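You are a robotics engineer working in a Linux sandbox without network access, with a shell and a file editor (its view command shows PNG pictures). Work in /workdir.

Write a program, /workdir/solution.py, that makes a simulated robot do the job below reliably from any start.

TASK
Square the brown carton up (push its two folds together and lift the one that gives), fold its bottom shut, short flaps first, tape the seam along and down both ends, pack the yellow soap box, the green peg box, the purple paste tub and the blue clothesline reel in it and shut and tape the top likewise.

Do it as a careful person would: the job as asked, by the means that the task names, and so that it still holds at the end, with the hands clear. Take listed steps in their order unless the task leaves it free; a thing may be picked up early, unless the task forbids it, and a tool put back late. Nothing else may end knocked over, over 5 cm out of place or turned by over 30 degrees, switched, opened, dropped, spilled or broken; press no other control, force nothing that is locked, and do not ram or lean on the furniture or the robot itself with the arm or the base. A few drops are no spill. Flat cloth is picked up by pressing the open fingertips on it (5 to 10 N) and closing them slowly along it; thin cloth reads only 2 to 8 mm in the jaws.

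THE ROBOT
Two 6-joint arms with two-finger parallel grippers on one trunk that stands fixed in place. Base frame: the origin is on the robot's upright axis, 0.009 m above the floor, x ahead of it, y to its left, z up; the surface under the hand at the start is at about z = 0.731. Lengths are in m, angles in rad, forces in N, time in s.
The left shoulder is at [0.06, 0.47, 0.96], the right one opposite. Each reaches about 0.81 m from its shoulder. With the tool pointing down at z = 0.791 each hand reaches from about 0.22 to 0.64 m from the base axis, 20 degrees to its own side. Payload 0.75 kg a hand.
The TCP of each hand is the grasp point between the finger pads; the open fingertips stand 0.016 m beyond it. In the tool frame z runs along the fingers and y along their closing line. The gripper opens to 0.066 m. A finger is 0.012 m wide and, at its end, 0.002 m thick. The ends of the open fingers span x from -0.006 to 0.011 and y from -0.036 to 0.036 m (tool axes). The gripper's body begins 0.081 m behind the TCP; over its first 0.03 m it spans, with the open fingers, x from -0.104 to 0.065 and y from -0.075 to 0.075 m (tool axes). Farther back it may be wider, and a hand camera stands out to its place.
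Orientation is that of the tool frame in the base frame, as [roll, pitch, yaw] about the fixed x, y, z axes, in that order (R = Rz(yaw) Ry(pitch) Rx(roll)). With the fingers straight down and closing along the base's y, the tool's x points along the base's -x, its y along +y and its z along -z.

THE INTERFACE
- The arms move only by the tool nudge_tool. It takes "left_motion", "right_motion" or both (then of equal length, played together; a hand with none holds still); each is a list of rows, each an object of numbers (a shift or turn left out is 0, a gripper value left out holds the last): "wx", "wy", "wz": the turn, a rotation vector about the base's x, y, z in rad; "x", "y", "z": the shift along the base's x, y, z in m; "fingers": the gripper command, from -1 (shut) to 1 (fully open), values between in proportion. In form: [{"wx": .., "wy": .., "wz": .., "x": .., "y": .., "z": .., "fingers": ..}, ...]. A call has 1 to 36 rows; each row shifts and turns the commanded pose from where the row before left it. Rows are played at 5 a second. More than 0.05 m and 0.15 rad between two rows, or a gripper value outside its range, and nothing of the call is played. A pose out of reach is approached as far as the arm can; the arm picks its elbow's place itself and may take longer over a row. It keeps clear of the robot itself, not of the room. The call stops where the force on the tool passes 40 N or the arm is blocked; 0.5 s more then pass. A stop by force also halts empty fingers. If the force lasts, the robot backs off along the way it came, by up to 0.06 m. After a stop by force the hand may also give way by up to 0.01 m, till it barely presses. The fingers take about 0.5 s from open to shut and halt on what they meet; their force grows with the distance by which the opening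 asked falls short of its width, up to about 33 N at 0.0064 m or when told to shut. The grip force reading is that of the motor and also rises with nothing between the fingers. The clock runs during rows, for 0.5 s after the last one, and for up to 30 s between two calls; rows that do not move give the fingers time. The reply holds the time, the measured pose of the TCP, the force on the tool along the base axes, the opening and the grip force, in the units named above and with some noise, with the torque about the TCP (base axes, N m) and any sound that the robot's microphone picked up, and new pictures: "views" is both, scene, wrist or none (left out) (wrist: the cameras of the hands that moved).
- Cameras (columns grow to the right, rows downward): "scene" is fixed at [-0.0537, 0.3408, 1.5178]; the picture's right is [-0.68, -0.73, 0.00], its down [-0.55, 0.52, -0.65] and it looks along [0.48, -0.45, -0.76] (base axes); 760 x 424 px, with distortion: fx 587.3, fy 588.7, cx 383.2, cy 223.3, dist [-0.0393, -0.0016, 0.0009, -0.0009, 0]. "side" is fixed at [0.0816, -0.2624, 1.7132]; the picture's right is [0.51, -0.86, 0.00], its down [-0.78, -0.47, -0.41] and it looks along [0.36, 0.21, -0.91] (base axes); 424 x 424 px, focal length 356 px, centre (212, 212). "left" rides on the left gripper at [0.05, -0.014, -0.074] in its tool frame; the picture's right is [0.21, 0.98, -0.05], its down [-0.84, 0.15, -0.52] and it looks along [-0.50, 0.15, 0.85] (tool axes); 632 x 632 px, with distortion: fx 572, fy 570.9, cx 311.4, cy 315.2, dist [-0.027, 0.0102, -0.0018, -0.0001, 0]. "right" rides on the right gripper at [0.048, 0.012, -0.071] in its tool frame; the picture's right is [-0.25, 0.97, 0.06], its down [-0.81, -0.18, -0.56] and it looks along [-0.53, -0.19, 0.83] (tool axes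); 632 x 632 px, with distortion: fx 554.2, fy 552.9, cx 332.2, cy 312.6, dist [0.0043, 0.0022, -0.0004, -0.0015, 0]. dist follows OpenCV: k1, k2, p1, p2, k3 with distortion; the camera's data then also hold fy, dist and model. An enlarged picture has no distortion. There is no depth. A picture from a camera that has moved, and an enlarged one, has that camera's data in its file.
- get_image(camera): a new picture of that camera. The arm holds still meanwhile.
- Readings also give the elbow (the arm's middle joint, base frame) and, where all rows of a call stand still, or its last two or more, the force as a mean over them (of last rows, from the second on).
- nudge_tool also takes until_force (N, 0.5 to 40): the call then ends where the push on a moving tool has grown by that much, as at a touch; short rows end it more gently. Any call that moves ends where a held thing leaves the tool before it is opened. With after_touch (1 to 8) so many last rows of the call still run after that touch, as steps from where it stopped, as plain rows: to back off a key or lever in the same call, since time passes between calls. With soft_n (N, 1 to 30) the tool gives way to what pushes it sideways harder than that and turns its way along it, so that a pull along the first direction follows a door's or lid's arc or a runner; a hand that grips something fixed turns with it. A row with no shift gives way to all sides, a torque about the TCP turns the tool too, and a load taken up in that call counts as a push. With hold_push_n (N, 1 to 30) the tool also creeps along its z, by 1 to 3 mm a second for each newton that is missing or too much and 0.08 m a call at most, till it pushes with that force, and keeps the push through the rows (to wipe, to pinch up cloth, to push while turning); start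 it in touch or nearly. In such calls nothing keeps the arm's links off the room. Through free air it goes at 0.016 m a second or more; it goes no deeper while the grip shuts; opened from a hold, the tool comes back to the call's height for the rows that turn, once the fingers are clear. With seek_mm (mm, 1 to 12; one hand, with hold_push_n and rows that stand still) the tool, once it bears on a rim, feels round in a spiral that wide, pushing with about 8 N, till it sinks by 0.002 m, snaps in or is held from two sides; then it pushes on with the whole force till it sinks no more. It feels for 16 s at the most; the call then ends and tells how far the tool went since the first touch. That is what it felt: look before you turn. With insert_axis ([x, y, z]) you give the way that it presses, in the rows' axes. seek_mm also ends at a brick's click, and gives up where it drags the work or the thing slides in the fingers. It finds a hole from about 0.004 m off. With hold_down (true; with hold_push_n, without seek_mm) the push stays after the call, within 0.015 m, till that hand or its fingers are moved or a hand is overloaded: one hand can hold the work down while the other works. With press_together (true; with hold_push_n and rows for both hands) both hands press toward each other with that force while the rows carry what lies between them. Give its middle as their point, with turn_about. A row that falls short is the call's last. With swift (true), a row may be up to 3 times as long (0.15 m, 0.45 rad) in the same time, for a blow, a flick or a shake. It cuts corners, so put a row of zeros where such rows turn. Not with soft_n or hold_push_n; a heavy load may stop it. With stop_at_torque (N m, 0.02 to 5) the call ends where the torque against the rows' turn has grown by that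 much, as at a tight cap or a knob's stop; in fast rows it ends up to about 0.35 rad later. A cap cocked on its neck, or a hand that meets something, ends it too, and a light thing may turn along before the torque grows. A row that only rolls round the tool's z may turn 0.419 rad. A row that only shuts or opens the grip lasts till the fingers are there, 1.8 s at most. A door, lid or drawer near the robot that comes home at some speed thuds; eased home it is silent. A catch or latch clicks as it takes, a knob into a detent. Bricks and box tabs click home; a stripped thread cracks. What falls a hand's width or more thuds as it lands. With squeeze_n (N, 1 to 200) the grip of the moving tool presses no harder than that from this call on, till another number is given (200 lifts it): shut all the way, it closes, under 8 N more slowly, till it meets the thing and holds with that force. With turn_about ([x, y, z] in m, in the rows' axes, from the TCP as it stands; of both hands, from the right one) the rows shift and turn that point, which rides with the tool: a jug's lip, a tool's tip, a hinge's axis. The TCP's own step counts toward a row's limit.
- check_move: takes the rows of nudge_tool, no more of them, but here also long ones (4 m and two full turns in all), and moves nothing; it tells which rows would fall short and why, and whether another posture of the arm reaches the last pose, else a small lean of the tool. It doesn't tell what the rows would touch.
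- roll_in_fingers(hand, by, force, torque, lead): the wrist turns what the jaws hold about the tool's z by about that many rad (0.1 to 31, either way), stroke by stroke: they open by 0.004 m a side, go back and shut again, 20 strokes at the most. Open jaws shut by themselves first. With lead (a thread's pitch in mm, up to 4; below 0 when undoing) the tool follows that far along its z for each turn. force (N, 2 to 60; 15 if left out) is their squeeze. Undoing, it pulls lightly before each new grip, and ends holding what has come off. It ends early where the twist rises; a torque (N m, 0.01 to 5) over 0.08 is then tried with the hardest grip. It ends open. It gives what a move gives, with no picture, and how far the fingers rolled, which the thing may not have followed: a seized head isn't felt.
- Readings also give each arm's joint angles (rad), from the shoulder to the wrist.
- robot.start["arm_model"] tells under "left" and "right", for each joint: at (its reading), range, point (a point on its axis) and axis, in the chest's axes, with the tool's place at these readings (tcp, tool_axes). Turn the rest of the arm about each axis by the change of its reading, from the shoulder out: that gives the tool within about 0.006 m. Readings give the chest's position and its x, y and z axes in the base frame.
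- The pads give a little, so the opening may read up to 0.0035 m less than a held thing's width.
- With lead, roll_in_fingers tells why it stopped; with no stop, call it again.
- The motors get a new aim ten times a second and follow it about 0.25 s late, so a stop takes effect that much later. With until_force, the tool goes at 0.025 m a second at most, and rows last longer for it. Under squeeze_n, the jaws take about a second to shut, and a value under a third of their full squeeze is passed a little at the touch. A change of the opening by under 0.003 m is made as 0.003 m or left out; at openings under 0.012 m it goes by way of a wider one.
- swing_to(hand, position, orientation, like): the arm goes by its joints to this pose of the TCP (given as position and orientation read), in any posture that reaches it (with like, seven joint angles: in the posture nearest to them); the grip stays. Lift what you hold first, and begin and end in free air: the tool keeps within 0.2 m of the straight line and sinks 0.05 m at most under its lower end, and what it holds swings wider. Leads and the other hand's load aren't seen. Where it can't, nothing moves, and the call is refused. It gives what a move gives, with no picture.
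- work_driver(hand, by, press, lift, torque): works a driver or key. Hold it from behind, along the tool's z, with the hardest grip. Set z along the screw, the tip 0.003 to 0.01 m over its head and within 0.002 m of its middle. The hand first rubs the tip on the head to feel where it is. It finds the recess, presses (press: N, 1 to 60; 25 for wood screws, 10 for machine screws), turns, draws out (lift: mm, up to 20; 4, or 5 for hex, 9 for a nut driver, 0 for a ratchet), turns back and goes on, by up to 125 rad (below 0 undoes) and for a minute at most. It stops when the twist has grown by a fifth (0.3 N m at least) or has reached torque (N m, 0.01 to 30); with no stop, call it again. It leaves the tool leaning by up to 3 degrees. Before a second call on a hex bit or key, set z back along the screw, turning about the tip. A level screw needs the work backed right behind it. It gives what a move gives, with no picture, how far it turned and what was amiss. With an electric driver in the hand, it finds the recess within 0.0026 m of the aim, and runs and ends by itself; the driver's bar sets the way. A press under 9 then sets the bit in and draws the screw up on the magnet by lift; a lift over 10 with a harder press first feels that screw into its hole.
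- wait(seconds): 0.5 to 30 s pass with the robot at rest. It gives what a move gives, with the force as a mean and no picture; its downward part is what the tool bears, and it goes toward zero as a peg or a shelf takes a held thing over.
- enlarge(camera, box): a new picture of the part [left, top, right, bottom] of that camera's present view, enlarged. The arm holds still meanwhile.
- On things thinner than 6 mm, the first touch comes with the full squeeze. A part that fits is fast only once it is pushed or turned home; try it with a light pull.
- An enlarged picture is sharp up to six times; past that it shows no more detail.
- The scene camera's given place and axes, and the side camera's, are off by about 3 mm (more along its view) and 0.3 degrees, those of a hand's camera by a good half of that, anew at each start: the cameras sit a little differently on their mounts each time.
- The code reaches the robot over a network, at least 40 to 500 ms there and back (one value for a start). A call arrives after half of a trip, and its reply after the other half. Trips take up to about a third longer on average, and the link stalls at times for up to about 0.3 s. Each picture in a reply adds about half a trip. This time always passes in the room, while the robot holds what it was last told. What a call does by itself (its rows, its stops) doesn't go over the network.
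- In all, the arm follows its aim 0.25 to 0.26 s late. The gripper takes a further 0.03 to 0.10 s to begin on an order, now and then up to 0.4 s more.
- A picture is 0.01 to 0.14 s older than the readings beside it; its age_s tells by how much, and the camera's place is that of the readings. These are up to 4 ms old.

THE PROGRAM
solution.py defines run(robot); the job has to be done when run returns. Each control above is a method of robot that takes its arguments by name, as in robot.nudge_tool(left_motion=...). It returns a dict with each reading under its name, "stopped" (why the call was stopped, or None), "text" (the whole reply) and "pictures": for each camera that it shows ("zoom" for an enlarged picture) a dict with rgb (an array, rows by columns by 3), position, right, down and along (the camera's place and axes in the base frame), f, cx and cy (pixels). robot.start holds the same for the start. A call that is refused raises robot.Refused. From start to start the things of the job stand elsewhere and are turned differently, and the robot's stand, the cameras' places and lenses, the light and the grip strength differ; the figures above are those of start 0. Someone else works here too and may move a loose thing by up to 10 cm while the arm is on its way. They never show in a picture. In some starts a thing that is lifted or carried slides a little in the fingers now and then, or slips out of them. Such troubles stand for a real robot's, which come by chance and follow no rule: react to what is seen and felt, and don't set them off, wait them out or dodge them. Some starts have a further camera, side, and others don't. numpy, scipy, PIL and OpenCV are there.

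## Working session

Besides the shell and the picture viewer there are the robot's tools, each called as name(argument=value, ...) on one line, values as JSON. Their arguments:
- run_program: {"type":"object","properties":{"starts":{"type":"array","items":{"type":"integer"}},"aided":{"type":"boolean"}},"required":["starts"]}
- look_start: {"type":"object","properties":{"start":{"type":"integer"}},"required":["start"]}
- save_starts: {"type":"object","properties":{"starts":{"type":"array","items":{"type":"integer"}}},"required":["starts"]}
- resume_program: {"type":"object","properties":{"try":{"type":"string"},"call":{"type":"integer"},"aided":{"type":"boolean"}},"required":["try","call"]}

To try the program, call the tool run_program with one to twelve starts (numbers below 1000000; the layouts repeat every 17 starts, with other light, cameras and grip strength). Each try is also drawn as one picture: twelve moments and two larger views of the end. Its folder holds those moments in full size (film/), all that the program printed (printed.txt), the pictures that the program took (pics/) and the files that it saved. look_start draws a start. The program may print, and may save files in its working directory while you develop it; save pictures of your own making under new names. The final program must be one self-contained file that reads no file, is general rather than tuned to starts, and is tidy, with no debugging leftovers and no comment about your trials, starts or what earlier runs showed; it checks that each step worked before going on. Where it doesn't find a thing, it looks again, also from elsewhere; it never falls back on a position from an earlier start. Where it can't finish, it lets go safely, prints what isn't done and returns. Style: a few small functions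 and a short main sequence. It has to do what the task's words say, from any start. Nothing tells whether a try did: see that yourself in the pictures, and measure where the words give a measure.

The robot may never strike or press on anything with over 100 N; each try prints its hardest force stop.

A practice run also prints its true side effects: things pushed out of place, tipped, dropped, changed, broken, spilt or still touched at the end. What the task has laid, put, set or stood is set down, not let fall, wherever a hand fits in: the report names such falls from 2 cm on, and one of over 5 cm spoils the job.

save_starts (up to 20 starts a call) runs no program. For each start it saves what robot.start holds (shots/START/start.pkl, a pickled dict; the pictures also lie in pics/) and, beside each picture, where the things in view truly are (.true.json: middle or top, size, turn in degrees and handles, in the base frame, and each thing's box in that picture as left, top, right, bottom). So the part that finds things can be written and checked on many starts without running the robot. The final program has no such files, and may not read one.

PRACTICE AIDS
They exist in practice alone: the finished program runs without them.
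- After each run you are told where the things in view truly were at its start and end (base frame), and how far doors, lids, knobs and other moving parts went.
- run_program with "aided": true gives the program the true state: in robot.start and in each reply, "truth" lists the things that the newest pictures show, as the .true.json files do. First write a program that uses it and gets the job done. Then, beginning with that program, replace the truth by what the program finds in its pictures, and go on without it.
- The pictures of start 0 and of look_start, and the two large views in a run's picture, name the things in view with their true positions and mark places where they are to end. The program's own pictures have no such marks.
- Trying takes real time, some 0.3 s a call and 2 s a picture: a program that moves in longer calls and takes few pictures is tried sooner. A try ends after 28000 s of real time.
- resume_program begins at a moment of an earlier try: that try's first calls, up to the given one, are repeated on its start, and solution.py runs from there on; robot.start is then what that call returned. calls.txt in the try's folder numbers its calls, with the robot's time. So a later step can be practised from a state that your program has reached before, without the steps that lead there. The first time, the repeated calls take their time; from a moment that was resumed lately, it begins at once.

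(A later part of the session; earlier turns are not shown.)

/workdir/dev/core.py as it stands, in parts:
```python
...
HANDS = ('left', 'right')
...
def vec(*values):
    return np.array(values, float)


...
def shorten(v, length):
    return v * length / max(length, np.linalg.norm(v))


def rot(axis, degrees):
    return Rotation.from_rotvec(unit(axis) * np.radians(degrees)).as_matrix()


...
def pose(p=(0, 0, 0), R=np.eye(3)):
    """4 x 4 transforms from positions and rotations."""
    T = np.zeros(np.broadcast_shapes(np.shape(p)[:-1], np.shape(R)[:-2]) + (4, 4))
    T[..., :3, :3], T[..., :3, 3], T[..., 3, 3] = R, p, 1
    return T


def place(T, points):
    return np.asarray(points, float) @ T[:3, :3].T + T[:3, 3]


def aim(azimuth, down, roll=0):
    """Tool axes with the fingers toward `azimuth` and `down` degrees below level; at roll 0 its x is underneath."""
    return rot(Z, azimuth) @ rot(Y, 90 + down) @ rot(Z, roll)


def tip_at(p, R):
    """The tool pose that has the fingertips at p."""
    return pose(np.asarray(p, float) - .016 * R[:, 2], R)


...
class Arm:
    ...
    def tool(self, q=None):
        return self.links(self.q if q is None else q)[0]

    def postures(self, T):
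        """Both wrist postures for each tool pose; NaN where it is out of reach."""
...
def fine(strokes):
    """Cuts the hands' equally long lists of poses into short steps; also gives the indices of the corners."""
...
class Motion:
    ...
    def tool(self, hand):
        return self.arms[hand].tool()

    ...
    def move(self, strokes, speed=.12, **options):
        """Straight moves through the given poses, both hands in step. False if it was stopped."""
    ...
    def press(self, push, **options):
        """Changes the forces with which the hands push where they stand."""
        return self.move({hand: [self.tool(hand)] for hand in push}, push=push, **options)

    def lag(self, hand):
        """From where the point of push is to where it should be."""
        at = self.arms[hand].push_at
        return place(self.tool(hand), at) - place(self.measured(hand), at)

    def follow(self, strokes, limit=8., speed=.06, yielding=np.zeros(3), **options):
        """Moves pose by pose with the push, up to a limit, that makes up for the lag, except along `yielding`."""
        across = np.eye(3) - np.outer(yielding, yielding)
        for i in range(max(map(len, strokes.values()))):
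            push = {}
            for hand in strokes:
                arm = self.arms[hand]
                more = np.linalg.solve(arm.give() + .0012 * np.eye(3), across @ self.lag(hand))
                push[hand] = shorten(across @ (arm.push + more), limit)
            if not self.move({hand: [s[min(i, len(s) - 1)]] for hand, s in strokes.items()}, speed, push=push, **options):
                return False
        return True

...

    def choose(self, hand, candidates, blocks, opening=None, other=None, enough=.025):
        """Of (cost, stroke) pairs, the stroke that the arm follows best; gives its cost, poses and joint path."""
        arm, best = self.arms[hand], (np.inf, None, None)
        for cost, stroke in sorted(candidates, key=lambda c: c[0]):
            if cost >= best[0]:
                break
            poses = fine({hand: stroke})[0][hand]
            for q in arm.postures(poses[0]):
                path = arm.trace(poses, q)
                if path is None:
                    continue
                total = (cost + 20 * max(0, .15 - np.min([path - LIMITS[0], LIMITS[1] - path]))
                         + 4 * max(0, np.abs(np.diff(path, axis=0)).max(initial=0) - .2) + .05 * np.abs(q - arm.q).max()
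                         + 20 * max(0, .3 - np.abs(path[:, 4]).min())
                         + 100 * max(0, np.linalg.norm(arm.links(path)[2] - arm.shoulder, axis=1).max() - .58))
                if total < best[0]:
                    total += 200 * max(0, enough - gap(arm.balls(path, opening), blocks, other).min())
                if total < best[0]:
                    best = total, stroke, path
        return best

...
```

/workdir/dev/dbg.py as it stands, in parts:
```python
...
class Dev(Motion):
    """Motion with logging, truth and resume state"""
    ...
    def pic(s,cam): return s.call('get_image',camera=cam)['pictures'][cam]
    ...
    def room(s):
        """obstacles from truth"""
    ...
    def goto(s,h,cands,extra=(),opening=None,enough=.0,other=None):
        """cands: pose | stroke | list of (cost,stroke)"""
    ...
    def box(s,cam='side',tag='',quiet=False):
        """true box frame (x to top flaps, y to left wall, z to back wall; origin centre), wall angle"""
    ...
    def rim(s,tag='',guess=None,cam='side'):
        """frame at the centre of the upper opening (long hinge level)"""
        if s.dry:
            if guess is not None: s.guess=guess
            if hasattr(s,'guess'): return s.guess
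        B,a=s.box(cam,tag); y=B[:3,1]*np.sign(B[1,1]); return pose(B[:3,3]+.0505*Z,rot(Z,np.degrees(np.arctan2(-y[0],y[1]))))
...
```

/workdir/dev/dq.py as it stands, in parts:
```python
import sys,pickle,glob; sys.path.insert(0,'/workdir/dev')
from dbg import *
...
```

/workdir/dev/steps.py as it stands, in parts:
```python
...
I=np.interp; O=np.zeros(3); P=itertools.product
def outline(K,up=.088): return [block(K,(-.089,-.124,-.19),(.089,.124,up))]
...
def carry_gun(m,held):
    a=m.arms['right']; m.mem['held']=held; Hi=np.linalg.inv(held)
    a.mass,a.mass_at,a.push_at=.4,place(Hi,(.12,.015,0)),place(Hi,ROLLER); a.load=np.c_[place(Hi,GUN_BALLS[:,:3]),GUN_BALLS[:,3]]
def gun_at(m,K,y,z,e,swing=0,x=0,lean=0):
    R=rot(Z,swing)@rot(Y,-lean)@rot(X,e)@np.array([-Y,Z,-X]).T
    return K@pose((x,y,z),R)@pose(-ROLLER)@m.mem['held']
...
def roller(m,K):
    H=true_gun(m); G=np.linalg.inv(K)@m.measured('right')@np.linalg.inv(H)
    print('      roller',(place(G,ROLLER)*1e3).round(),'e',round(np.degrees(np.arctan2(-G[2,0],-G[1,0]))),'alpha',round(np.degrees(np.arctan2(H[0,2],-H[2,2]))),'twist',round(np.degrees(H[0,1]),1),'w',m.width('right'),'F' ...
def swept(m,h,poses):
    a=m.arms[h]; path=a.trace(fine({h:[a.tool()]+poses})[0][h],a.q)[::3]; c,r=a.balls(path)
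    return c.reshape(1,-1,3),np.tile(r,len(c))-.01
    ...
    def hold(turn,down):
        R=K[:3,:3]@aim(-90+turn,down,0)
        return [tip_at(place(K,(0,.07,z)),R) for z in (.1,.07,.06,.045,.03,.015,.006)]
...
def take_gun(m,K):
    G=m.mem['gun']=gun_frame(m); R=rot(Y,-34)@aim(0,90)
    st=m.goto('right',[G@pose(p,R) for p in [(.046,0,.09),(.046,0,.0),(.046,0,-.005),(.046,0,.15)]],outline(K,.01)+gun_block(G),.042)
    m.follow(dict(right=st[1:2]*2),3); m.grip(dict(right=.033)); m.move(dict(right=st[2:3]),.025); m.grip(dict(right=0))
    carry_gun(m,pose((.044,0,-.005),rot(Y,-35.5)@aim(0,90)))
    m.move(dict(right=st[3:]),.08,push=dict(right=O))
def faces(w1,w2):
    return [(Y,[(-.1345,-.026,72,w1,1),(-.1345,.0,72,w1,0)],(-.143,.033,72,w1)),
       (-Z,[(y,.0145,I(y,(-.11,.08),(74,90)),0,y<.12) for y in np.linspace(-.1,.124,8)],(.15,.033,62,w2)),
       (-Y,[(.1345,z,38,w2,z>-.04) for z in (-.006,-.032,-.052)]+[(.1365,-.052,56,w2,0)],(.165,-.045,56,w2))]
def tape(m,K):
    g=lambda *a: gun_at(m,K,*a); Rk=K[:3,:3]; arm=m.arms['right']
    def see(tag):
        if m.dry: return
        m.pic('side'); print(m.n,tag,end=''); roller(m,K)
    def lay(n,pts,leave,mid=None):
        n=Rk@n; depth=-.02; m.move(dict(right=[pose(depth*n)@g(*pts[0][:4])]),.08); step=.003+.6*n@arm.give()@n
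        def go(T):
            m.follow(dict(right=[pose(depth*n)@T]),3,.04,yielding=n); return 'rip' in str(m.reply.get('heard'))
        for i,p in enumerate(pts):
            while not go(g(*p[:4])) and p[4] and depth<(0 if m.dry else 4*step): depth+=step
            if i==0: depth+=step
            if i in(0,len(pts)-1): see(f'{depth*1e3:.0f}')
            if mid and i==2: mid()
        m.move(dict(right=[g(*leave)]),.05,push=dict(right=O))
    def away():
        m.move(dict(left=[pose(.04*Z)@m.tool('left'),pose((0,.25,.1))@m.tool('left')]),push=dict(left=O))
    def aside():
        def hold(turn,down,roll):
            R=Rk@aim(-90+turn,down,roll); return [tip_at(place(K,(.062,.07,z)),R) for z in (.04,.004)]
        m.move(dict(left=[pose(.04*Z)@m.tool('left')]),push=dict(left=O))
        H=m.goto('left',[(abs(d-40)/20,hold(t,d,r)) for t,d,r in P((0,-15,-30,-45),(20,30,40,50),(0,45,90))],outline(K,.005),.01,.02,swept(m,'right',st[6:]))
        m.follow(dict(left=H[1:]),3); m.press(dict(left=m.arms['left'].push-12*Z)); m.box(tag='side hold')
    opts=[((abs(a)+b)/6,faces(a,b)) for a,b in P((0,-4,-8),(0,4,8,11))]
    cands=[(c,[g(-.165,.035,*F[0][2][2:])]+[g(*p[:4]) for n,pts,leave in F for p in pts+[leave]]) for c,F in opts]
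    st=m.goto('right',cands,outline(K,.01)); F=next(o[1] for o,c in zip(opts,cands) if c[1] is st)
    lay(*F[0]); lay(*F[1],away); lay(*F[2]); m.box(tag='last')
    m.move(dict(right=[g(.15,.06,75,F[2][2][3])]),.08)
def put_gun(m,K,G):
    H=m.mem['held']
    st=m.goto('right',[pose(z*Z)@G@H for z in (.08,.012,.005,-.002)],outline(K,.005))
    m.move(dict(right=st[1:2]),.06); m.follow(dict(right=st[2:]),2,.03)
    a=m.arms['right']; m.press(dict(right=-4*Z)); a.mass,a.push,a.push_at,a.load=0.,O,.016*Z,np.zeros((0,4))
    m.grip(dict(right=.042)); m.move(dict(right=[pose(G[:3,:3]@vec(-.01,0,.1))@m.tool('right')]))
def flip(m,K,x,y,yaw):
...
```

resume_program(try="031_start5", call=51, aided=true)

```text
start 5: the program ran to its end; ended at 628 s after 227 calls; force stops 0; side effects: none; picture: runs/066_start5/film.png
truly, at the start (base frame, m): brown carton middle [0.429, -0.085, 0.744], turned -92.0 degrees; yellow soap box middle [0.455, 0.213, 0.772], turned 85.0 degrees; brown carton inside top [0.385, -0.084, 0.831], turned -92.0 degrees; green peg box middle [0.558, 0.206, 0.774], turned -37.0 degrees; purple paste tub middle [0.629, 0.265, 0.774], turned 51.0 degrees; blue clothesline reel middle [0.656, 0.163, 0.774], turned 21.0 degrees; goods board middle [0.553, 0.207, 0.749], turned -85.0 degrees; brown carton left bottom flap middle [0.341, -0.047, 0.751], turned to 0.0 degrees (shut 90.0, open 0.0); brown carton front bottom flap middle [0.336, -0.082, 0.744], turned to 0.0 degrees (shut 90.0, open 0.0); brown carton back bottom flap middle [0.329, -0.252, 0.754], turned to 0.0 degrees (shut 90.0, open 0.0); brown carton left wall middle [0.431, -0.05, 0.751], turned to 2.0 degrees (shut 90.0, open 0.0); brown carton right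 bottom flap middle [0.332, -0.287, 0.747], turned to -0.0 degrees (shut 90.0, open 0.0); brown carton back wall middle [0.423, -0.255, 0.754], turned to 178.0 degrees (shut 90.0, open 0.0); brown carton left top flap middle [0.52, -0.054, 0.751], turned to 0.0 degrees (shut 90.0, open 0.0); brown carton front top flap middle [0.523, -0.089, 0.744], turned to 0.0 degrees (shut 90.0, open 0.0); brown carton back top flap middle [0.517, -0.259, 0.754], turned to 0.0 degrees (shut 90.0, open 0.0)
truly, at the end (base frame, m): brown carton middle [0.469, -0.182, 0.795], turned -75.0 degrees; yellow soap box middle [0.455, 0.213, 0.772], turned 85.0 degrees; brown carton inside top [0.386, -0.205, 0.75], turned -75.0 degrees; green peg box middle [0.558, 0.206, 0.774], turned -37.0 degrees; purple paste tub middle [0.629, 0.265, 0.774], turned 51.0 degrees; blue clothesline reel middle [0.656, 0.163, 0.774], turned 21.0 degrees; brown carton right top flap middle [0.418, -0.325, 0.885], turned to 0.0 degrees (shut 90.0, open 0.0); brown carton left top flap middle [0.355, -0.09, 0.885], turned to -0.0 degrees (shut 90.0, open 0.0); brown carton right wall middle [0.418, -0.325, 0.795], turned to 87.7 degrees (shut 90.0, open 0.0); brown carton left wall middle [0.355, -0.09, 0.795], turned to 87.7 degrees (shut 90.0, open 0.0); brown carton right bottom flap middle [0.405, -0.284, 0.749], turned to 90.7 degrees (shut 90.0, open 0.0); brown carton left bottom flap middle [0.367, -0.131, 0.748], turned to 89.9 degrees (shut 90.0, open 0.0); brown carton front top flap middle [0.468, -0.182, 0.889], turned to 1.3 degrees (shut 90.0, open 0.0); brown carton back top flap middle [0.304, -0.233, 0.889], turned to 0.3 degrees (shut 90.0, open 0.0); brown carton back wall middle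 [0.303, -0.233, 0.795], turned to 92.3 degrees (shut 90.0, open 0.0); brown carton back bottom flap middle [0.345, -0.222, 0.744], turned to 90.2 degrees (shut 90.0, open 0.0)
truly, parts that move: brown carton left bottom flap turns from 90 (shut) to 0 (open) degrees: 0 at the start, 0 to 102.2 on the way, 89.9 at the end; brown carton front bottom flap turns from 90 (shut) to 0 (open) degrees: 0 at the start, 0 to 90.3 on the way, 90.2 at the end; brown carton back bottom flap turns from 90 (shut) to 0 (open) degrees: 0 at the start, -2.7 to 90.3 on the way, 90.2 at the end; brown carton left wall turns from 90 (shut) to 0 (open) degrees: 2 at the start, 2 to 90.5 on the way, 87.7 at the end; brown carton right bottom flap turns from 90 (shut) to 0 (open) degrees: -0 at the start, -0 to 154.7 on the way, 90.7 at the end; brown carton back wall turns from 90 (shut) to 0 (open) degrees: 178 at the start, 89.5 to 178 on the way, 92.3 at the end; brown carton left top flap turns from 90 (shut) to 0 (open) degrees: 0 at the start, 0 to 0 on the way, -0 at the end; brown carton front top flap turns from 90 (shut) to 0 (open) degrees: 0 at the start, 0 to 2.5 on the way, 1.3 at the end
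[102] stopped in row 2 (right hand): the held thing left the tool
   175 held a 87.7 [ 384 -200  879] yaw20 tilt0 B: f90 b90 l90 r94 T: f2 l-0 r0 | l[-2 68 11] P[  0   0 -10] r[ -11 -146   30] P[0 0 0]
199 29      roller [  -9. -136.  -30.] e 69 alpha 35 twist 1.6 w 0.0216 F [-3. -6. -4.]
201 29      roller [  -6. -136.  -11.] e 68 alpha 37 twist 3.0 w 0.0218 F [-2. -7. -8.]
[202] rip [208] rip 209 2      roller [   3. -111.   15.] e 73 alpha 38 twist 1.5 w 0.0216 F [ 2. -0.  4.]
[210] rip [211] rip [213] rip [214] rip [215] rip [216] rip [217] rip 218 2      roller [-10. 124.  12.] e 90 alpha 34 twist 0.2 w 0.0216 F [-3. -4. -2.]
231 30      roller [-10. 108. -14.] e 40 alpha 34 twist -1.3 w 0.0216 F [ 4. 11. -4.]
235 30      roller [-11. 106. -64.] e 57 alpha 34 twist -1.0 w 0.0216 F [ 4.  8. -4.]
   237 last a 87.7 [ 397 -236  879] yaw22 tilt0 B: f90 b90 l90 r94 T: b0 l-0 | l[ 98 341 108] P[0 0 0] r[ 26 275 129] P[0 0 0]
[239] snap    249 taped a 87.7 [ 397 -236  879] yaw22 tilt0 B: b90 l90 r94 T: l-0 r0 | l[ 98 341 108] P[0 0 0] r[-106 -406  -80] P[0 0 0]
   264 at a 87.7 [ 397 -237  879] yaw22 tilt0 B: f90 b90 l90 r94 T: f1 l-0 r0 | l[  1 124 -62] P[ 0  0 -2] r[  -0 -124  -66] P[2 0 1]
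   267 up a 87.7 [ 395 -241  946] yaw23 tilt1 B: f90 b90 l90 r94 T: f1 l-0 r0 | l[  1 124 -60] P[  0 -10   0] r[  -1 -122  -68] P[ 0 10  0]
   269 90 a 87.7 [ 377 -228  933] yaw17 tilt89 B: f90 b90 l90 r93 T: f1 b0 l-0 r0 | l[ 15 124 -53] P[  1 -10   0] r[  22 -123  -54] P[-1 10  0]
   271 180 a 87.7 [ 384 -208  915] yaw15 tilt4 B: f90 b90 l90 r91 T: f1 l-0 r0 | l[  3 123 -32] P[  1 -10   0] r[  11 -122  -37] P[-1 10  0]
   273 low a 87.7 [ 386 -209  817] yaw14 tilt5 B: f90 b90 l90 r91 T: f1 l-0 r0 | l[  4 122 -28] P[  1 -10   0] r[  10 -123  -40] P[-1 10  0]
   275 down a 87.7 [ 386 -207  797] yaw15 tilt1 B: f90 b90 l90 r91 T: f1 l-0 r0 | l[  3 123 -35] P[  1 -10  -2] r[  11 -123  -36] P[-1 10 -2]
   278 free a 87.7 [ 386 -208  795] yaw15 tilt0 B: b90 l90 r91 T: f1 b0 l-0 r0 | l[ -3 153  64] P[0 0 0] r[  10 -149   60] P[0 0 0]
```

```bash
cd /workdir
dev/m 2 .6 '*_left.png' '*_right.png'
```

```text
(no output)
```

View /workdir/pics/a.png

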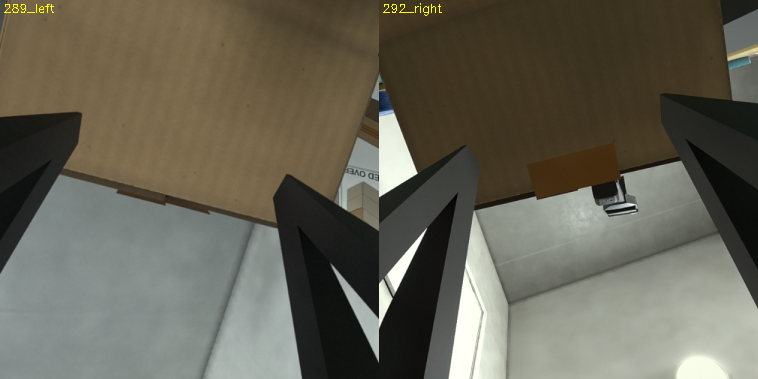

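```bash
cd /workdir && python3 - <<'E'
c=open('/workdir/dev/core.py').read()
c=c.replace('yielding=np.zeros(3), **options','bear=np.zeros(3), **options').replace('''"""Moves pose by pose with the push, up to a limit, that makes up for the lag, except along `yielding`."""
        across = np.eye(3) - np.outer(yielding, yielding)''','''"""Moves pose by pose with the force `bear`, and across it with a limited push that makes up for the lag."""
        across = np.eye(3) - np.outer(bear, bear) / max(bear @ bear, 1e-9)''').replace("push[hand] = shorten(across","push[hand] = bear + shorten(across")
open('/workdir/dev/core.py','w').write(c)
s=open('/workdir/dev/steps.py').read()
a=s.index('def tape('); b=s.index('def put_gun(')
s=s[:a]+'''def tape(m,K):
    g=lambda *a: gun_at(m,K,*a); arm=m.arms['right']
    def see(tag):
        if m.dry: return
        m.pic('side'); print(m.n,tag,end=''); roller(m,K)
    def lay(n,pts,leave,before=None,mid=None):
        n=K[:3,:3]@n; k=1; m.move(dict(right=[pose(-.022*n)@g(*pts[0][:4])]),.08)
        if before: before()
        def go(T):
            m.follow(dict(right=[pose((.003*k-.018)*n)@T]),3,.04,k*n); return 'rip' in str(m.reply.get('heard'))
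        for i,p in enumerate(pts):
            while not go(g(*p[:4])) and p[4] and k<(4 if m.dry else 10): k+=1
            if i==0: k+=.7
            if i in(0,len(pts)-1): see(f'{k:.1f}')
            if mid and i==2: mid()
        m.move(dict(right=[g(*leave)]),.05,push=dict(right=O))
    def away():
        m.move(dict(left=[pose(.04*Z)@m.tool('left'),pose(K[:3,:3]@vec(.12,.15,.1))@m.tool('left')]),push=dict(left=O))
    def aside():
        def hold(y,turn,down,roll):
            R=K[:3,:3]@aim(-90+turn,down,roll); return [tip_at(place(K,(.066,y,z)),R) for z in (.03,.004)]
        H=m.goto('left',[(abs(d-40)/20,hold(y,t,d,r)) for y,t,d,r in P((.09,.06,.03),(0,-15,-30),(20,30,45),(45,90,135))],outline(K,.005),.01,.025,swept(m,'right',st[-5:]))
        m.follow(dict(left=H[1:]),3); m.press(dict(left=m.arms['left'].push-14*Z)); m.box(tag='side hold')
    opts=[((abs(a)+b)/6,faces(a,b)) for a,b in P((0,-4,-8),(0,4,8,11))]
    cands=[(c,[g(-.165,.035,*F[0][2][2:])]+[g(*p[:4]) for n,pts,leave in F for p in pts+[leave]]) for c,F in opts]
    st=m.goto('right',cands,outline(K,.01)); F=next(o[1] for o,c in zip(opts,cands) if c[1] is st)
    lay(*F[0]); lay(*F[1],mid=away); K=m.rim('top'); lay(*F[2],before=aside); m.box(tag='last'); away()
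    m.move(dict(right=[g(.15,.06,75,F[2][2][3])]),.08)
'''+s[b:]
open('/workdir/dev/steps.py','w').write(s)
E
cat > solution.py <<'E'
import sys; sys.path.insert(0,'/workdir/dev')
from steps import *
def run(robot):
    m=Dev(robot,('066',175))
    K=m.rim('free',guess=pose((.384,-.2,.9295),rot(Z,20)))
    m.move(dict(right=[pose(K[:3,:3]@vec(0,-.02,.05))@m.tool('right')]))
    take_gun(m,K); tape(m,K)
    put_gun(m,K,pose((.04,-.16,0))@m.mem['gun'])
    K=m.rim('taped')
    for h in HANDS: s=m.arms[h].side; m.goto(h,K@pose((0,.19*s,-.02),aim(-90*s,0)),outline(K,.01),.066); m.pic(h)
    m.verbose=False; flip(m,K,.39,-.205,20); m.verbose=True; m.box()
E
dev/d 5 066 175
```

```text
   goto right cand [0] cost 6.73 [-0.02 -0.02  2.48  2.36 -0.12 -2.23] [-0.02 -0.19  2.4   2.89 -0.35 -2.77] gap 0.01
   goto right cand [0] cost 0.2 [ 0.52 -0.39  1.94  2.64 -0.71  0.24] [ 1.43  0.57  1.08  2.07 -1.44  0.9 ] gap 0.114
   goto left cand [47] cost 3.69 [-0.77  0.88  0.94  1.83 -0.93  0.83] [-0.77  0.91  0.96  1.79 -0.92  0.91] gap 0.012
   goto right cand [0] cost 3.39 [-0.53  0.23  2.21  1.08  0.23 -1.37] [-0.53  0.48  2.22  2.18  0.25 -2.49] gap -0.007
   goto left cand [0] cost 0.08 [-1.01  0.6   2.06  0.24 -1.09 -0.11] [-1.01  0.6   2.06  0.24 -1.09 -0.11] gap 0.061
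   goto right cand [0] cost 0.08 [-0.21  0.81  1.56  1.15  1.95 -2.45] [-0.21  0.81  1.56  1.15  1.95 -2.45] gap 0.099
   goto left cand [0] cost 0.03 [-1.03  0.41  1.95  0.36 -0.57 -0.26] [-1.02  0.52  1.92  0.33 -0.65 -0.21] gap 0.022
   goto right cand [0] cost 0.16 [-0.15  0.58  1.64  1.06  1.8   0.8 ] [-0.16  0.67  1.62  1.04  1.77 -2.41] gap 0.022
```

resume_program(try="066_start5", call=175, aided=true)

```text
start 5: the program crashed; ended at 540 s after 49 calls; force stops 0; side effects: parcel gun is still touched; picture: runs/067_start5/film.png
truly, at the start (base frame, m): brown carton middle [0.429, -0.085, 0.744], turned -92.0 degrees; yellow soap box middle [0.455, 0.213, 0.772], turned 85.0 degrees; brown carton inside top [0.385, -0.084, 0.831], turned -92.0 degrees; green peg box middle [0.558, 0.206, 0.774], turned -37.0 degrees; purple paste tub middle [0.629, 0.265, 0.774], turned 51.0 degrees; blue clothesline reel middle [0.656, 0.163, 0.774], turned 21.0 degrees; goods board middle [0.553, 0.207, 0.749], turned -85.0 degrees; brown carton left bottom flap middle [0.341, -0.047, 0.751], turned to 0.0 degrees (shut 90.0, open 0.0); brown carton front bottom flap middle [0.336, -0.082, 0.744], turned to 0.0 degrees (shut 90.0, open 0.0); brown carton back bottom flap middle [0.329, -0.252, 0.754], turned to 0.0 degrees (shut 90.0, open 0.0); brown carton left wall middle [0.431, -0.05, 0.751], turned to 2.0 degrees (shut 90.0, open 0.0); brown carton right bottom flap middle [0.332, -0.287, 0.747], turned to -0.0 degrees (shut 90.0, open 0.0); brown carton back wall middle [0.423, -0.255, 0.754], turned to 178.0 degrees (shut 90.0, open 0.0); brown carton left top flap middle [0.52, -0.054, 0.751], turned to 0.0 degrees (shut 90.0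, open 0.0); brown carton front top flap middle [0.523, -0.089, 0.744], turned to 0.0 degrees (shut 90.0, open 0.0); brown carton back top flap middle [0.517, -0.259, 0.754], turned to 0.0 degrees (shut 90.0, open 0.0)
truly, at the end (base frame, m): brown carton middle [0.301, -0.218, 0.879], turned -70.0 degrees; yellow soap box middle [0.455, 0.213, 0.772], turned 85.0 degrees; brown carton inside top [0.382, -0.188, 0.923], turned -70.0 degrees; green peg box middle [0.558, 0.206, 0.774], turned -37.0 degrees; purple paste tub middle [0.629, 0.265, 0.774], turned 51.0 degrees; blue clothesline reel middle [0.656, 0.163, 0.774], turned 21.0 degrees; red tape gun middle [0.316, -0.045, 1.103], turned -75.0 degrees; brown carton left bottom flap middle [0.355, -0.118, 0.926], turned to 90.0 degrees (shut 90.0, open 0.0); brown carton left wall middle [0.342, -0.077, 0.879], turned to 87.7 degrees (shut 90.0, open 0.0); brown carton back bottom flap middle [0.426, -0.179, 0.929], turned to 90.3 degrees (shut 90.0, open 0.0); brown carton back wall middle [0.466, -0.164, 0.879], turned to 92.3 degrees (shut 90.0, open 0.0); brown carton front bottom flap middle [0.342, -0.203, 0.929], turned to 90.3 degrees (shut 90.0, open 0.0); brown carton left top flap middle [0.342, -0.077, 0.789], turned to -0.0 degrees (shut 90.0, open 0.0); brown carton back top flap middle [0.466, -0.164, 0.785], turned to 0.5 degrees (shut 90.0, open 0.0); brown carton right bottom flap middle [0.412, -0.265, 0.923], turned to 93.6 degrees (shut 90.0, open 0.0); goods board middle [0.553, 0.207, 0.749], turned -85.0 degrees
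truly, parts that move: brown carton left bottom flap turns from 90 (shut) to 0 (open) degrees: 0 at the start, 0 to 102.2 on the way, 90 at the end; brown carton front bottom flap turns from 90 (shut) to 0 (open) degrees: 0 at the start, 0 to 90.3 on the way, 90.3 at the end; brown carton back bottom flap turns from 90 (shut) to 0 (open) degrees: 0 at the start, -2.7 to 90.3 on the way, 90.3 at the end; brown carton left wall turns from 90 (shut) to 0 (open) degrees: 2 at the start, 2 to 90.5 on the way, 87.7 at the end; brown carton right bottom flap turns from 90 (shut) to 0 (open) degrees: -0 at the start, -0 to 154.7 on the way, 93.6 at the end; brown carton back wall turns from 90 (shut) to 0 (open) degrees: 178 at the start, 89.5 to 178 on the way, 92.3 at the end; brown carton left top flap turns from 90 (shut) to 0 (open) degrees: 0 at the start, 0 to 0 on the way, -0 at the end; brown carton front top flap turns from 90 (shut) to 0 (open) degrees: 0 at the start, 0 to 2.5 on the way, 2.4 at the end
   176 free a 87.7 [ 384 -200  879] yaw20 tilt0 B: f90 b90 l90 r94 T: f2 l-0 r0 | l[-2 68 11] P[  0   0 -10] r[ -11 -146   30] P[0 0 0]
201 10.7      roller [  -6. -135.  -29.] e 68 alpha 35 twist 6.4 w 0.023 F [ -3. -10.  -6.]
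[202] rip 203 10.7      roller [ -10. -134.   -6.] e 66 alpha 34 twist 9.1 w 0.0232 F [ 0. -6. -9.]
[209] rip 210 4.7      roller [   3. -118.   14.] e 72 alpha 38 twist 2.8 w 0.0218 F [ 1. -1.  4.]
[213] rip [215] rip [217] rip [218] rip [219] rip [220] rip 222 7.7      roller [-21. 146.  -3.] e 96 alpha 33 twist -5.1 w 0.0227 F [-1. -1.  2.]
[223] snap    224 top a 87.7 [ 384 -191  879] yaw20 tilt0 B: f90 b90 l90 r94 T: b0 l-0 | l[121 212 106] P[0 0 0] r[ 14 195 214] P[0 0 0]
DRY right [ 1.39  0.41  1.03  2.13 -1.46  0.78]
[[1.49 0.96 0.43 1.92  nan 0.42]]
Traceback (most recent call last):
  File "solution.py", line 7, in run
    take_gun(m,K); tape(m,K)
                   ~~~~^^^^^
  File "/workdir/dev/steps.py", line 126, in tape
    lay(*F[0]); lay(*F[1],mid=away); K=m.rim('top'); lay(*F[2],before=aside); m.box(tag='last'); away()
                                                     ~~~^^^^^^^^^^^^^^^^^^^^
  File "/workdir/dev/steps.py", line 106, in lay
    n=K[:3,:3]@n; k=1; m.move(dict(right=[pose(-.022*n)@g(*pts[0][:4])]),.08)
                       ~~~~~~^^^^^^^^^^^^^^^^^^^^^^^^^^^^^^^^^^^^^^^^^^^^^^^^
  File "/workdir/dev/dbg.py", line 110, in move
    try: return Motion.move(s,strokes,*a,**k)
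                ~~~~~~~~~~~^^^^^^^^^^^^^^^^^^
  File "/workdir/dev/core.py", line 305, in move
    raise Failed('a pose is out of reach')
core.Failed: a pose is out of reach
```

```bash
cd /workdir
python3 - <<'E'
c=open('/workdir/dev/core.py').read()
c=c.replace("def choose(self, hand, candidates, blocks, opening=None, other=None, enough=.025):","def choose(self, hand, candidates, blocks, opening=None, other=None, enough=.025, from_here=False):")
c=c.replace('''            poses = fine({hand: stroke})[0][hand]
            for q in arm.postures(poses[0]):''','''            poses = fine({hand: [arm.tool()] * from_here + stroke})[0][hand]
            for q in [arm.q] if from_here else arm.postures(poses[0]):''')
open('/workdir/dev/core.py','w').write(c)
s=open('/workdir/dev/steps.py').read()
a=s.index('def faces('); b=s.index('def put_gun(')
s=s[:a]+'''def first_wall(e,w): return [(-.16,.035,e,w),(-.16,-.03,e,w)]+[(-.1345,z,e,w) for z in (-.031+(80-e)*.0015,-.014,0)]+[(-.143,.033,e,w)]
def top_face(e): return [(y,z,I(y,(-.11,.08),(e,90)),0) for y,z in [(-.1,.036)]+[(y,.0145) for y in np.linspace(-.1,.108,7)]+[(.112,.036)]]
def last_wall(w): return [(.15,.033,62,w),(.156,-.006,38,w)]+[(.1345,z,38,w) for z in (-.006,-.03,-.052)]+[(.139,-.052,56,w),(.165,-.045,56,w),(.15,.06,75,w)]
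def tape(m,K):
    g=lambda pts: [gun_at(m,K,*p) for p in pts]
    def see(tag):
        if m.dry: return
        m.pic('side'); print(m.n,tag,end=''); roller(m,K)
    def lay(n,T,k=None):
        n=K[:3,:3]@n
        def go(T):
            m.follow(dict(right=[pose((.003*k-.018)*n)@T]),3,.04,k*n); return 'rip' in str(m.reply.get('heard'))
        if k is None:
            for k in range(1,8):
                if go(T[0]): break
            k+=.7; go(T[0]); see(f'{k:.1f}')
        for P_ in T[1:]:
            if not go(P_): k+=.4
        see(f'{k:.1f}'); return k
    def away():
        m.move(dict(left=[pose(.04*Z)@m.tool('left'),pose(K[:3,:3]@vec(.12,.15,.1))@m.tool('left')]),push=dict(left=O))
    def onward(cands):
        c,st,path=m.choose('right',cands,m.room(),from_here=True,enough=.01); print('onward',[i for i,x in enumerate(cands) if x[1] is st],round(c,2))
        return st
    def hold(y,turn,down,roll):
        R=K[:3,:3]@aim(-90+turn,down,roll); return [tip_at(place(K,(.066,y,z)),R) for z in (.03,.004)]
    st=m.goto('right',[((80-e)/3-w/6,g(first_wall(e,w))+g(top_face(74))) for e,w in P((80,76,72),(0,-4,-8))],outline(K,.01))
    m.move(dict(right=st[1:2])); lay(Y,st[2:5]); m.move(dict(right=st[5:6]),.05,push=dict(right=O))
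    st=onward([((80-e)/6,g(top_face(e))) for e in (80,74,68)])
    m.move(dict(right=st[:1])); k=lay(-Z,st[1:4]); away(); lay(-Z,st[3:-1],k); m.move(dict(right=st[-1:]),.05,push=dict(right=O))
    K=m.rim('top'); st=onward([(w/6,g(last_wall(w))) for w in (0,4,8,11,14)])
    m.move(dict(right=st[:2]))
    H=m.goto('left',[(abs(d-40)/20,hold(y,t,d,r)) for y,t,d,r in P((.09,.06,.03),(0,-15,-30),(20,30,45),(45,90,135))],outline(K,.005),.01,.025,swept(m,'right',st[2:-1]))
    m.follow(dict(left=H[1:]),3); m.press(dict(left=m.arms['left'].push-14*Z))
    lay(-Y,st[2:5]); m.move(dict(right=st[5:6]),.05,push=dict(right=O)); m.move(dict(right=st[6:7]),.05); m.box(tag='last'); away()
    m.move(dict(right=st[7:]),.08)
'''+s[b:]
open('/workdir/dev/steps.py','w').write(s)
E
python3 dev/dry.py 5 066 175 | grep 'goto\|onward' | cut -c1-150
```

```text
   goto right cand [0] cost 6.73 [-0.02 -0.02  2.48  2.36 -0.12 -2.23] [-0.02 -0.19  2.4   2.89 -0.35 -2.77] gap 0.01
   goto right cand [1] cost 0.81 [ 0.41 -0.39  1.92  2.81 -0.69  0.19] [ 1.1  -0.11  1.66  2.39 -0.95  0.99] gap 0.134
onward [0] 0.0
onward [1] 0.97
   goto left cand [20] cost 3.11 [-0.75  0.77  1.15  1.76 -0.93  0.96] [-0.75  0.8   1.17  1.71 -0.92  1.04] gap 0.015
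   goto right cand [0] cost 3.39 [-0.53  0.23  2.21  1.08  0.23 -1.37] [-0.53  0.48  2.22  2.18  0.25 -2.49] gap -0.007
   goto left cand [0] cost 0.08 [-1.01  0.6   2.06  0.24 -1.09 -0.11] [-1.01  0.6   2.06  0.24 -1.09 -0.11] gap 0.061
   goto right cand [0] cost 0.08 [-0.21  0.81  1.56  1.15  1.95 -2.45] [-0.21  0.81  1.56  1.15  1.95 -2.45] gap 0.099
   goto left cand [0] cost 0.03 [-1.03  0.41  1.95  0.36 -0.57 -0.26] [-1.02  0.52  1.92  0.33 -0.65 -0.21] gap 0.022
   goto right cand [0] cost 0.16 [-0.15  0.58  1.64  1.06  1.8   0.8 ] [-0.16  0.67  1.62  1.04  1.77 -2.41] gap 0.022
```

resume_program(try="066_start5", call=175, aided=true)

```text
start 5: the program ran to its end; ended at 645 s after 110 calls; force stops 0; side effects: none; picture: runs/068_start5/film.png
truly, at the start (base frame, m): brown carton middle [0.429, -0.085, 0.744], turned -92.0 degrees; yellow soap box middle [0.455, 0.213, 0.772], turned 85.0 degrees; brown carton inside top [0.385, -0.084, 0.831], turned -92.0 degrees; green peg box middle [0.558, 0.206, 0.774], turned -37.0 degrees; purple paste tub middle [0.629, 0.265, 0.774], turned 51.0 degrees; blue clothesline reel middle [0.656, 0.163, 0.774], turned 21.0 degrees; goods board middle [0.553, 0.207, 0.749], turned -85.0 degrees; brown carton left bottom flap middle [0.341, -0.047, 0.751], turned to 0.0 degrees (shut 90.0, open 0.0); brown carton front bottom flap middle [0.336, -0.082, 0.744], turned to 0.0 degrees (shut 90.0, open 0.0); brown carton back bottom flap middle [0.329, -0.252, 0.754], turned to 0.0 degrees (shut 90.0, open 0.0); brown carton left wall middle [0.431, -0.05, 0.751], turned to 2.0 degrees (shut 90.0, open 0.0); brown carton right bottom flap middle [0.332, -0.287, 0.747], turned to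 -0.0 degrees (shut 90.0, open 0.0); brown carton back wall middle [0.423, -0.255, 0.754], turned to 178.0 degrees (shut 90.0, open 0.0); brown carton left top flap middle [0.52, -0.054, 0.751], turned to 0.0 degrees (shut 90.0, open 0.0); brown carton front top flap middle [0.523, -0.089, 0.744], turned to 0.0 degrees (shut 90.0, open 0.0); brown carton back top flap middle [0.517, -0.259, 0.754], turned to 0.0 degrees (shut 90.0, open 0.0)
truly, at the end (base frame, m): brown carton middle [0.469, -0.181, 0.795], turned -73.0 degrees; yellow soap box middle [0.455, 0.213, 0.772], turned 85.0 degrees; brown carton inside top [0.386, -0.207, 0.75], turned -73.0 degrees; green peg box middle [0.558, 0.206, 0.774], turned -37.0 degrees; purple paste tub middle [0.629, 0.265, 0.774], turned 51.0 degrees; blue clothesline reel middle [0.656, 0.163, 0.774], turned 21.0 degrees; brown carton right top flap middle [0.423, -0.326, 0.885], turned to 0.0 degrees (shut 90.0, open 0.0); brown carton left top flap middle [0.35, -0.093, 0.885], turned to -0.1 degrees (shut 90.0, open 0.0); brown carton right wall middle [0.423, -0.326, 0.795], turned to 87.8 degrees (shut 90.0, open 0.0); brown carton left wall middle [0.35, -0.094, 0.795], turned to 87.8 degrees (shut 90.0, open 0.0); brown carton right bottom flap middle [0.409, -0.285, 0.749], turned to 90.7 degrees (shut 90.0, open 0.0); brown carton back top flap middle [0.305, -0.239, 0.889], turned to 0.4 degrees (shut 90.0, open 0.0); brown carton front top flap middle [0.468, -0.181, 0.889], turned to 1.3 degrees (shut 90.0, open 0.0); brown carton left bottom flap middle [0.365, -0.134, 0.748], turned to 89.9 degrees (shut 90.0, open 0.0); brown carton back wall middle [0.305, -0.239, 0.795], turned to 92.2 degrees (shut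 90.0, open 0.0); brown carton back bottom flap middle [0.346, -0.226, 0.744], turned to 90.2 degrees (shut 90.0, open 0.0)
truly, parts that move: brown carton left bottom flap turns from 90 (shut) to 0 (open) degrees: 0 at the start, 0 to 90 on the way, 89.9 at the end; brown carton front bottom flap turns from 90 (shut) to 0 (open) degrees: 0 at the start, 0 to 90.3 on the way, 90.2 at the end; brown carton back bottom flap turns from 90 (shut) to 0 (open) degrees: 0 at the start, 0 to 90.3 on the way, 90.2 at the end; brown carton left wall turns from 90 (shut) to 0 (open) degrees: 2 at the start, 2 to 87.8 on the way, 87.8 at the end; brown carton right bottom flap turns from 90 (shut) to 0 (open) degrees: -0 at the start, -0 to 94.4 on the way, 90.7 at the end; brown carton back wall turns from 90 (shut) to 0 (open) degrees: 178 at the start, 92.2 to 178 on the way, 92.2 at the end; brown carton left top flap turns from 90 (shut) to 0 (open) degrees: 0 at the start, -0.1 to 0 on the way, -0.1 at the end; brown carton front top flap turns from 90 (shut) to 0 (open) degrees: 0 at the start, 0 to 2.5 on the way, 1.3 at the end
   176 free a 87.7 [ 384 -200  879] yaw20 tilt0 B: f90 b90 l90 r94 T: f2 l-0 r0 | l[-2 68 11] P[  0   0 -10] r[ -11 -146   30] P[0 0 0]
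199 7.7      roller [  -6. -138.  -38.] e 76 alpha 35 twist 5.7 w 0.0224 F [-3. -7. -5.]
[200] rip 202 8.1      roller [  -5. -136.   -9.] e 76 alpha 36 twist 6.1 w 0.0224 F [ 1. -4. -8.]
onward [0] 0.0
[208] rip 210 4.7      roller [  12. -120.   15.] e 76 alpha 41 twist 3.8 w 0.0218 F [ 0. -2.  5.]
[212] rip 213 5.1      roller [ -0. -53.  14.] e 78 alpha 36 twist 6.3 w 0.0224 F [-3. -3.  3.]
[215] rip [216] rip [217] rip 219 5.5      roller [ -8. 107.  14.] e 91 alpha 35 twist -1.0 w 0.0216 F [-3. -4.  1.]
   221 top a 87.7 [ 385 -198  879] yaw20 tilt0 B: f90 b90 l90 r94 T: b0 l-0 | l[121 220 107] P[0 0 0] r[ 16  79 220] P[0 0 0]
onward [1] 1.24
[222] snap 237 7.7      roller [-25. 135. -30.] e 46 alpha 30 twist -9.3 w 0.023 F [ 5. 14. -3.]
240 8.5      roller [-24. 134. -70.] e 46 alpha 30 twist -9.3 w 0.023 F [1. 7. 2.]
   243 last a 87.7 [ 385 -199  879] yaw20 tilt0 B: f90 b90 l90 r94 T: b0 l-0 | l[67 89 14] P[  0   0 -16] r[ 12 239 130] P[0 0 0]
   256 taped a 87.7 [ 385 -173  879] yaw20 tilt0 B: f90 b90 l90 T: b0 l-0 | l[178 217  99] P[0 0 0] r[-106 -472  -80] P[0 0 0]
   285  a 87.8 [ 387 -210  795] yaw17 tilt0 B: b90 l90 r91 T: f1 b0 l-0 r0 | l[ -3 154  65] P[0 0 0] r[  10 -147   61] P[0 0 0]
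```

```bash
cd /workdir && dev/m 2 .6 '*_left.png' '*_right.png'
```

```text
(no output)
```

View /workdir/pics/a.png

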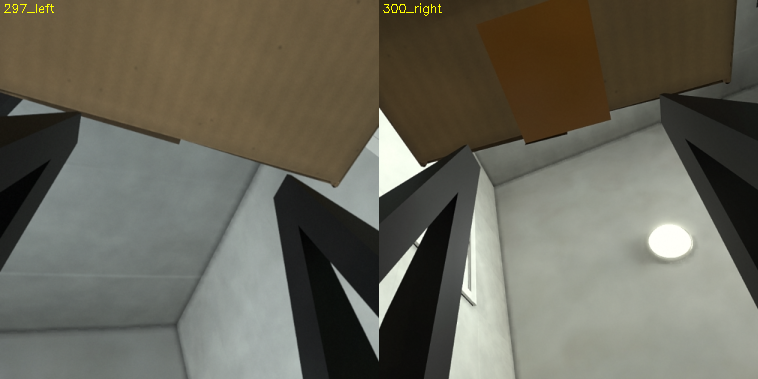

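```bash
cd /workdir
python3 - <<'E'
s=open('/workdir/dev/steps.py').read()
a=s.index('def first_wall('); b=s.index('def put_gun(')
s=s[:a]+'''def first_wall(e,w): return [(-.16,.035,e,w),(-.16,-.033,e,w)]+[(-.124,z,e,w) for z in (-.034+(80-e)*.0015,-.016,0)]+[(-.14,.024,e,w)]
def top_face(e): return [(y,z,I(y,(-.11,.0,.07,.124),(e,86,86,66)),0) for y,z in [(-.106,.028)]+[(y,.0145) for y in (-.106,-.07,-.035,0,.035,.07,.1,.124)]]
def last_wall(w,l):
    return [(y,z,e,w,.002*(w+2),l*(e<50)) for y,z,e in [(.134,.02,52),(.143,.002,37),(.125,.002,37),(.125,-.022,37),(.125,-.046,37),(.139,-.052,56),(.165,-.045,56),(.15,.06,75)]]
def tape(m,K):
    g=lambda pts: [gun_at(m,K,*p) for p in pts]
    def see(tag):
        if m.dry: return
        m.pic('side'); print(m.n,tag,end=''); roller(m,K)
    def lay(f,T): m.follow(dict(right=T),3,.04,K[:3,:3]@f); see('')
    def away():
        m.press(dict(left=O)); m.move(dict(left=[pose(.04*Z)@m.tool('left'),pose(K[:3,:3]@vec(.12,.15,.1))@m.tool('left')]))
    def onward(cands):
        c,st,path=m.choose('right',cands,m.room(),from_here=True,enough=.01); print('onward',[i for i,x in enumerate(cands) if x[1] is st],round(c,2))
        return st
    def hold(y,turn,down,roll):
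        R=K[:3,:3]@aim(-90+turn,down,roll); return [tip_at(place(K,(.066,y,z)),R) for z in (.03,.004)]
    st=m.goto('right',[((80-e)/3-w/6,g(first_wall(e,w))+g(top_face(74))) for e,w in P((80,76,72),(0,-4,-8,-12))],outline(K,.01))
    m.move(dict(right=st[1:2])); lay(6*Y,st[2:3]*2); lay(6*Y,st[3:5]); m.move(dict(right=st[5:6]),.05,push=dict(right=O))
    st=onward([((80-e)/6,g(top_face(e))) for e in (80,74,68)])
    m.follow(dict(right=st[:1]*2),3); see('air'); lay(-4.5*Z,st[1:2]*2); sink=pose(-m.lag('right')[2]*Z); print('sink',sink[2,3]); st=[sink@T for T in st]
    lay(-4.5*Z,st[2:4]); away(); lay(-4.5*Z,st[4:7])
    K=m.rim('top'); end=onward([(abs(w+2)/3+l/8,g(last_wall(w,l))) for w,l in P((-2,0,2,4,7),(0,5,10))])
    H=m.goto('left',[(abs(d-40)/20,hold(y,t,d,r)) for y,t,d,r in P((.09,.06,.03),(0,-15,-30),(20,30,45),(45,90,135))],outline(K,.005),.01,.025,swept(m,'right',st[7:]+end[:-1]))
    m.follow(dict(left=H[1:]),3); m.press(dict(left=m.arms['left'].push-14*Z))
    lay(-4.5*Z,st[7:]); m.move(dict(right=end[:1]),.05,push=dict(right=O)); m.follow(dict(right=end[1:2]),2,.05); see('round')
    lay(-4.5*Y,end[2:3]*2); lay(-4.5*Y,end[3:5]); m.move(dict(right=end[5:6]),.05,push=dict(right=O)); m.move(dict(right=end[6:7]),.05); m.box(tag='last'); away()
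    m.move(dict(right=end[7:]),.08)
'''+s[b:]
s=s.replace("carry_gun(m,pose((.044,0,-.005),","carry_gun(m,pose((.036,0,-.010),")
open('/workdir/dev/steps.py','w').write(s)
E
python3 dev/dry.py 5 066 175 2>&1| grep 'goto\|onward\|rror\|Fail' | cut -c1-150 | head -6
```

```text
   goto right cand [0] cost 6.73 [-0.02 -0.02  2.48  2.36 -0.12 -2.23] [-0.02 -0.19  2.4   2.89 -0.35 -2.77] gap 0.01
   goto right cand [1] cost 0.81 [ 0.41 -0.37  1.88  2.82 -0.71  0.18] [ 1.33  0.27  1.26  2.16 -1.33  0.87] gap 0.131
onward [0] 0.0
onward [7] 2.4
   goto left cand [20] cost 5.06 [-0.75  0.77  1.15  1.76 -0.93  0.96] [-0.75  0.8   1.17  1.71 -0.92  1.04] gap 0.005
   goto right cand [0] cost 3.29 [-0.54  0.23  2.24  1.19  0.23 -1.49] [-0.54  0.49  2.24  2.26  0.27 -2.58] gap -0.007
```

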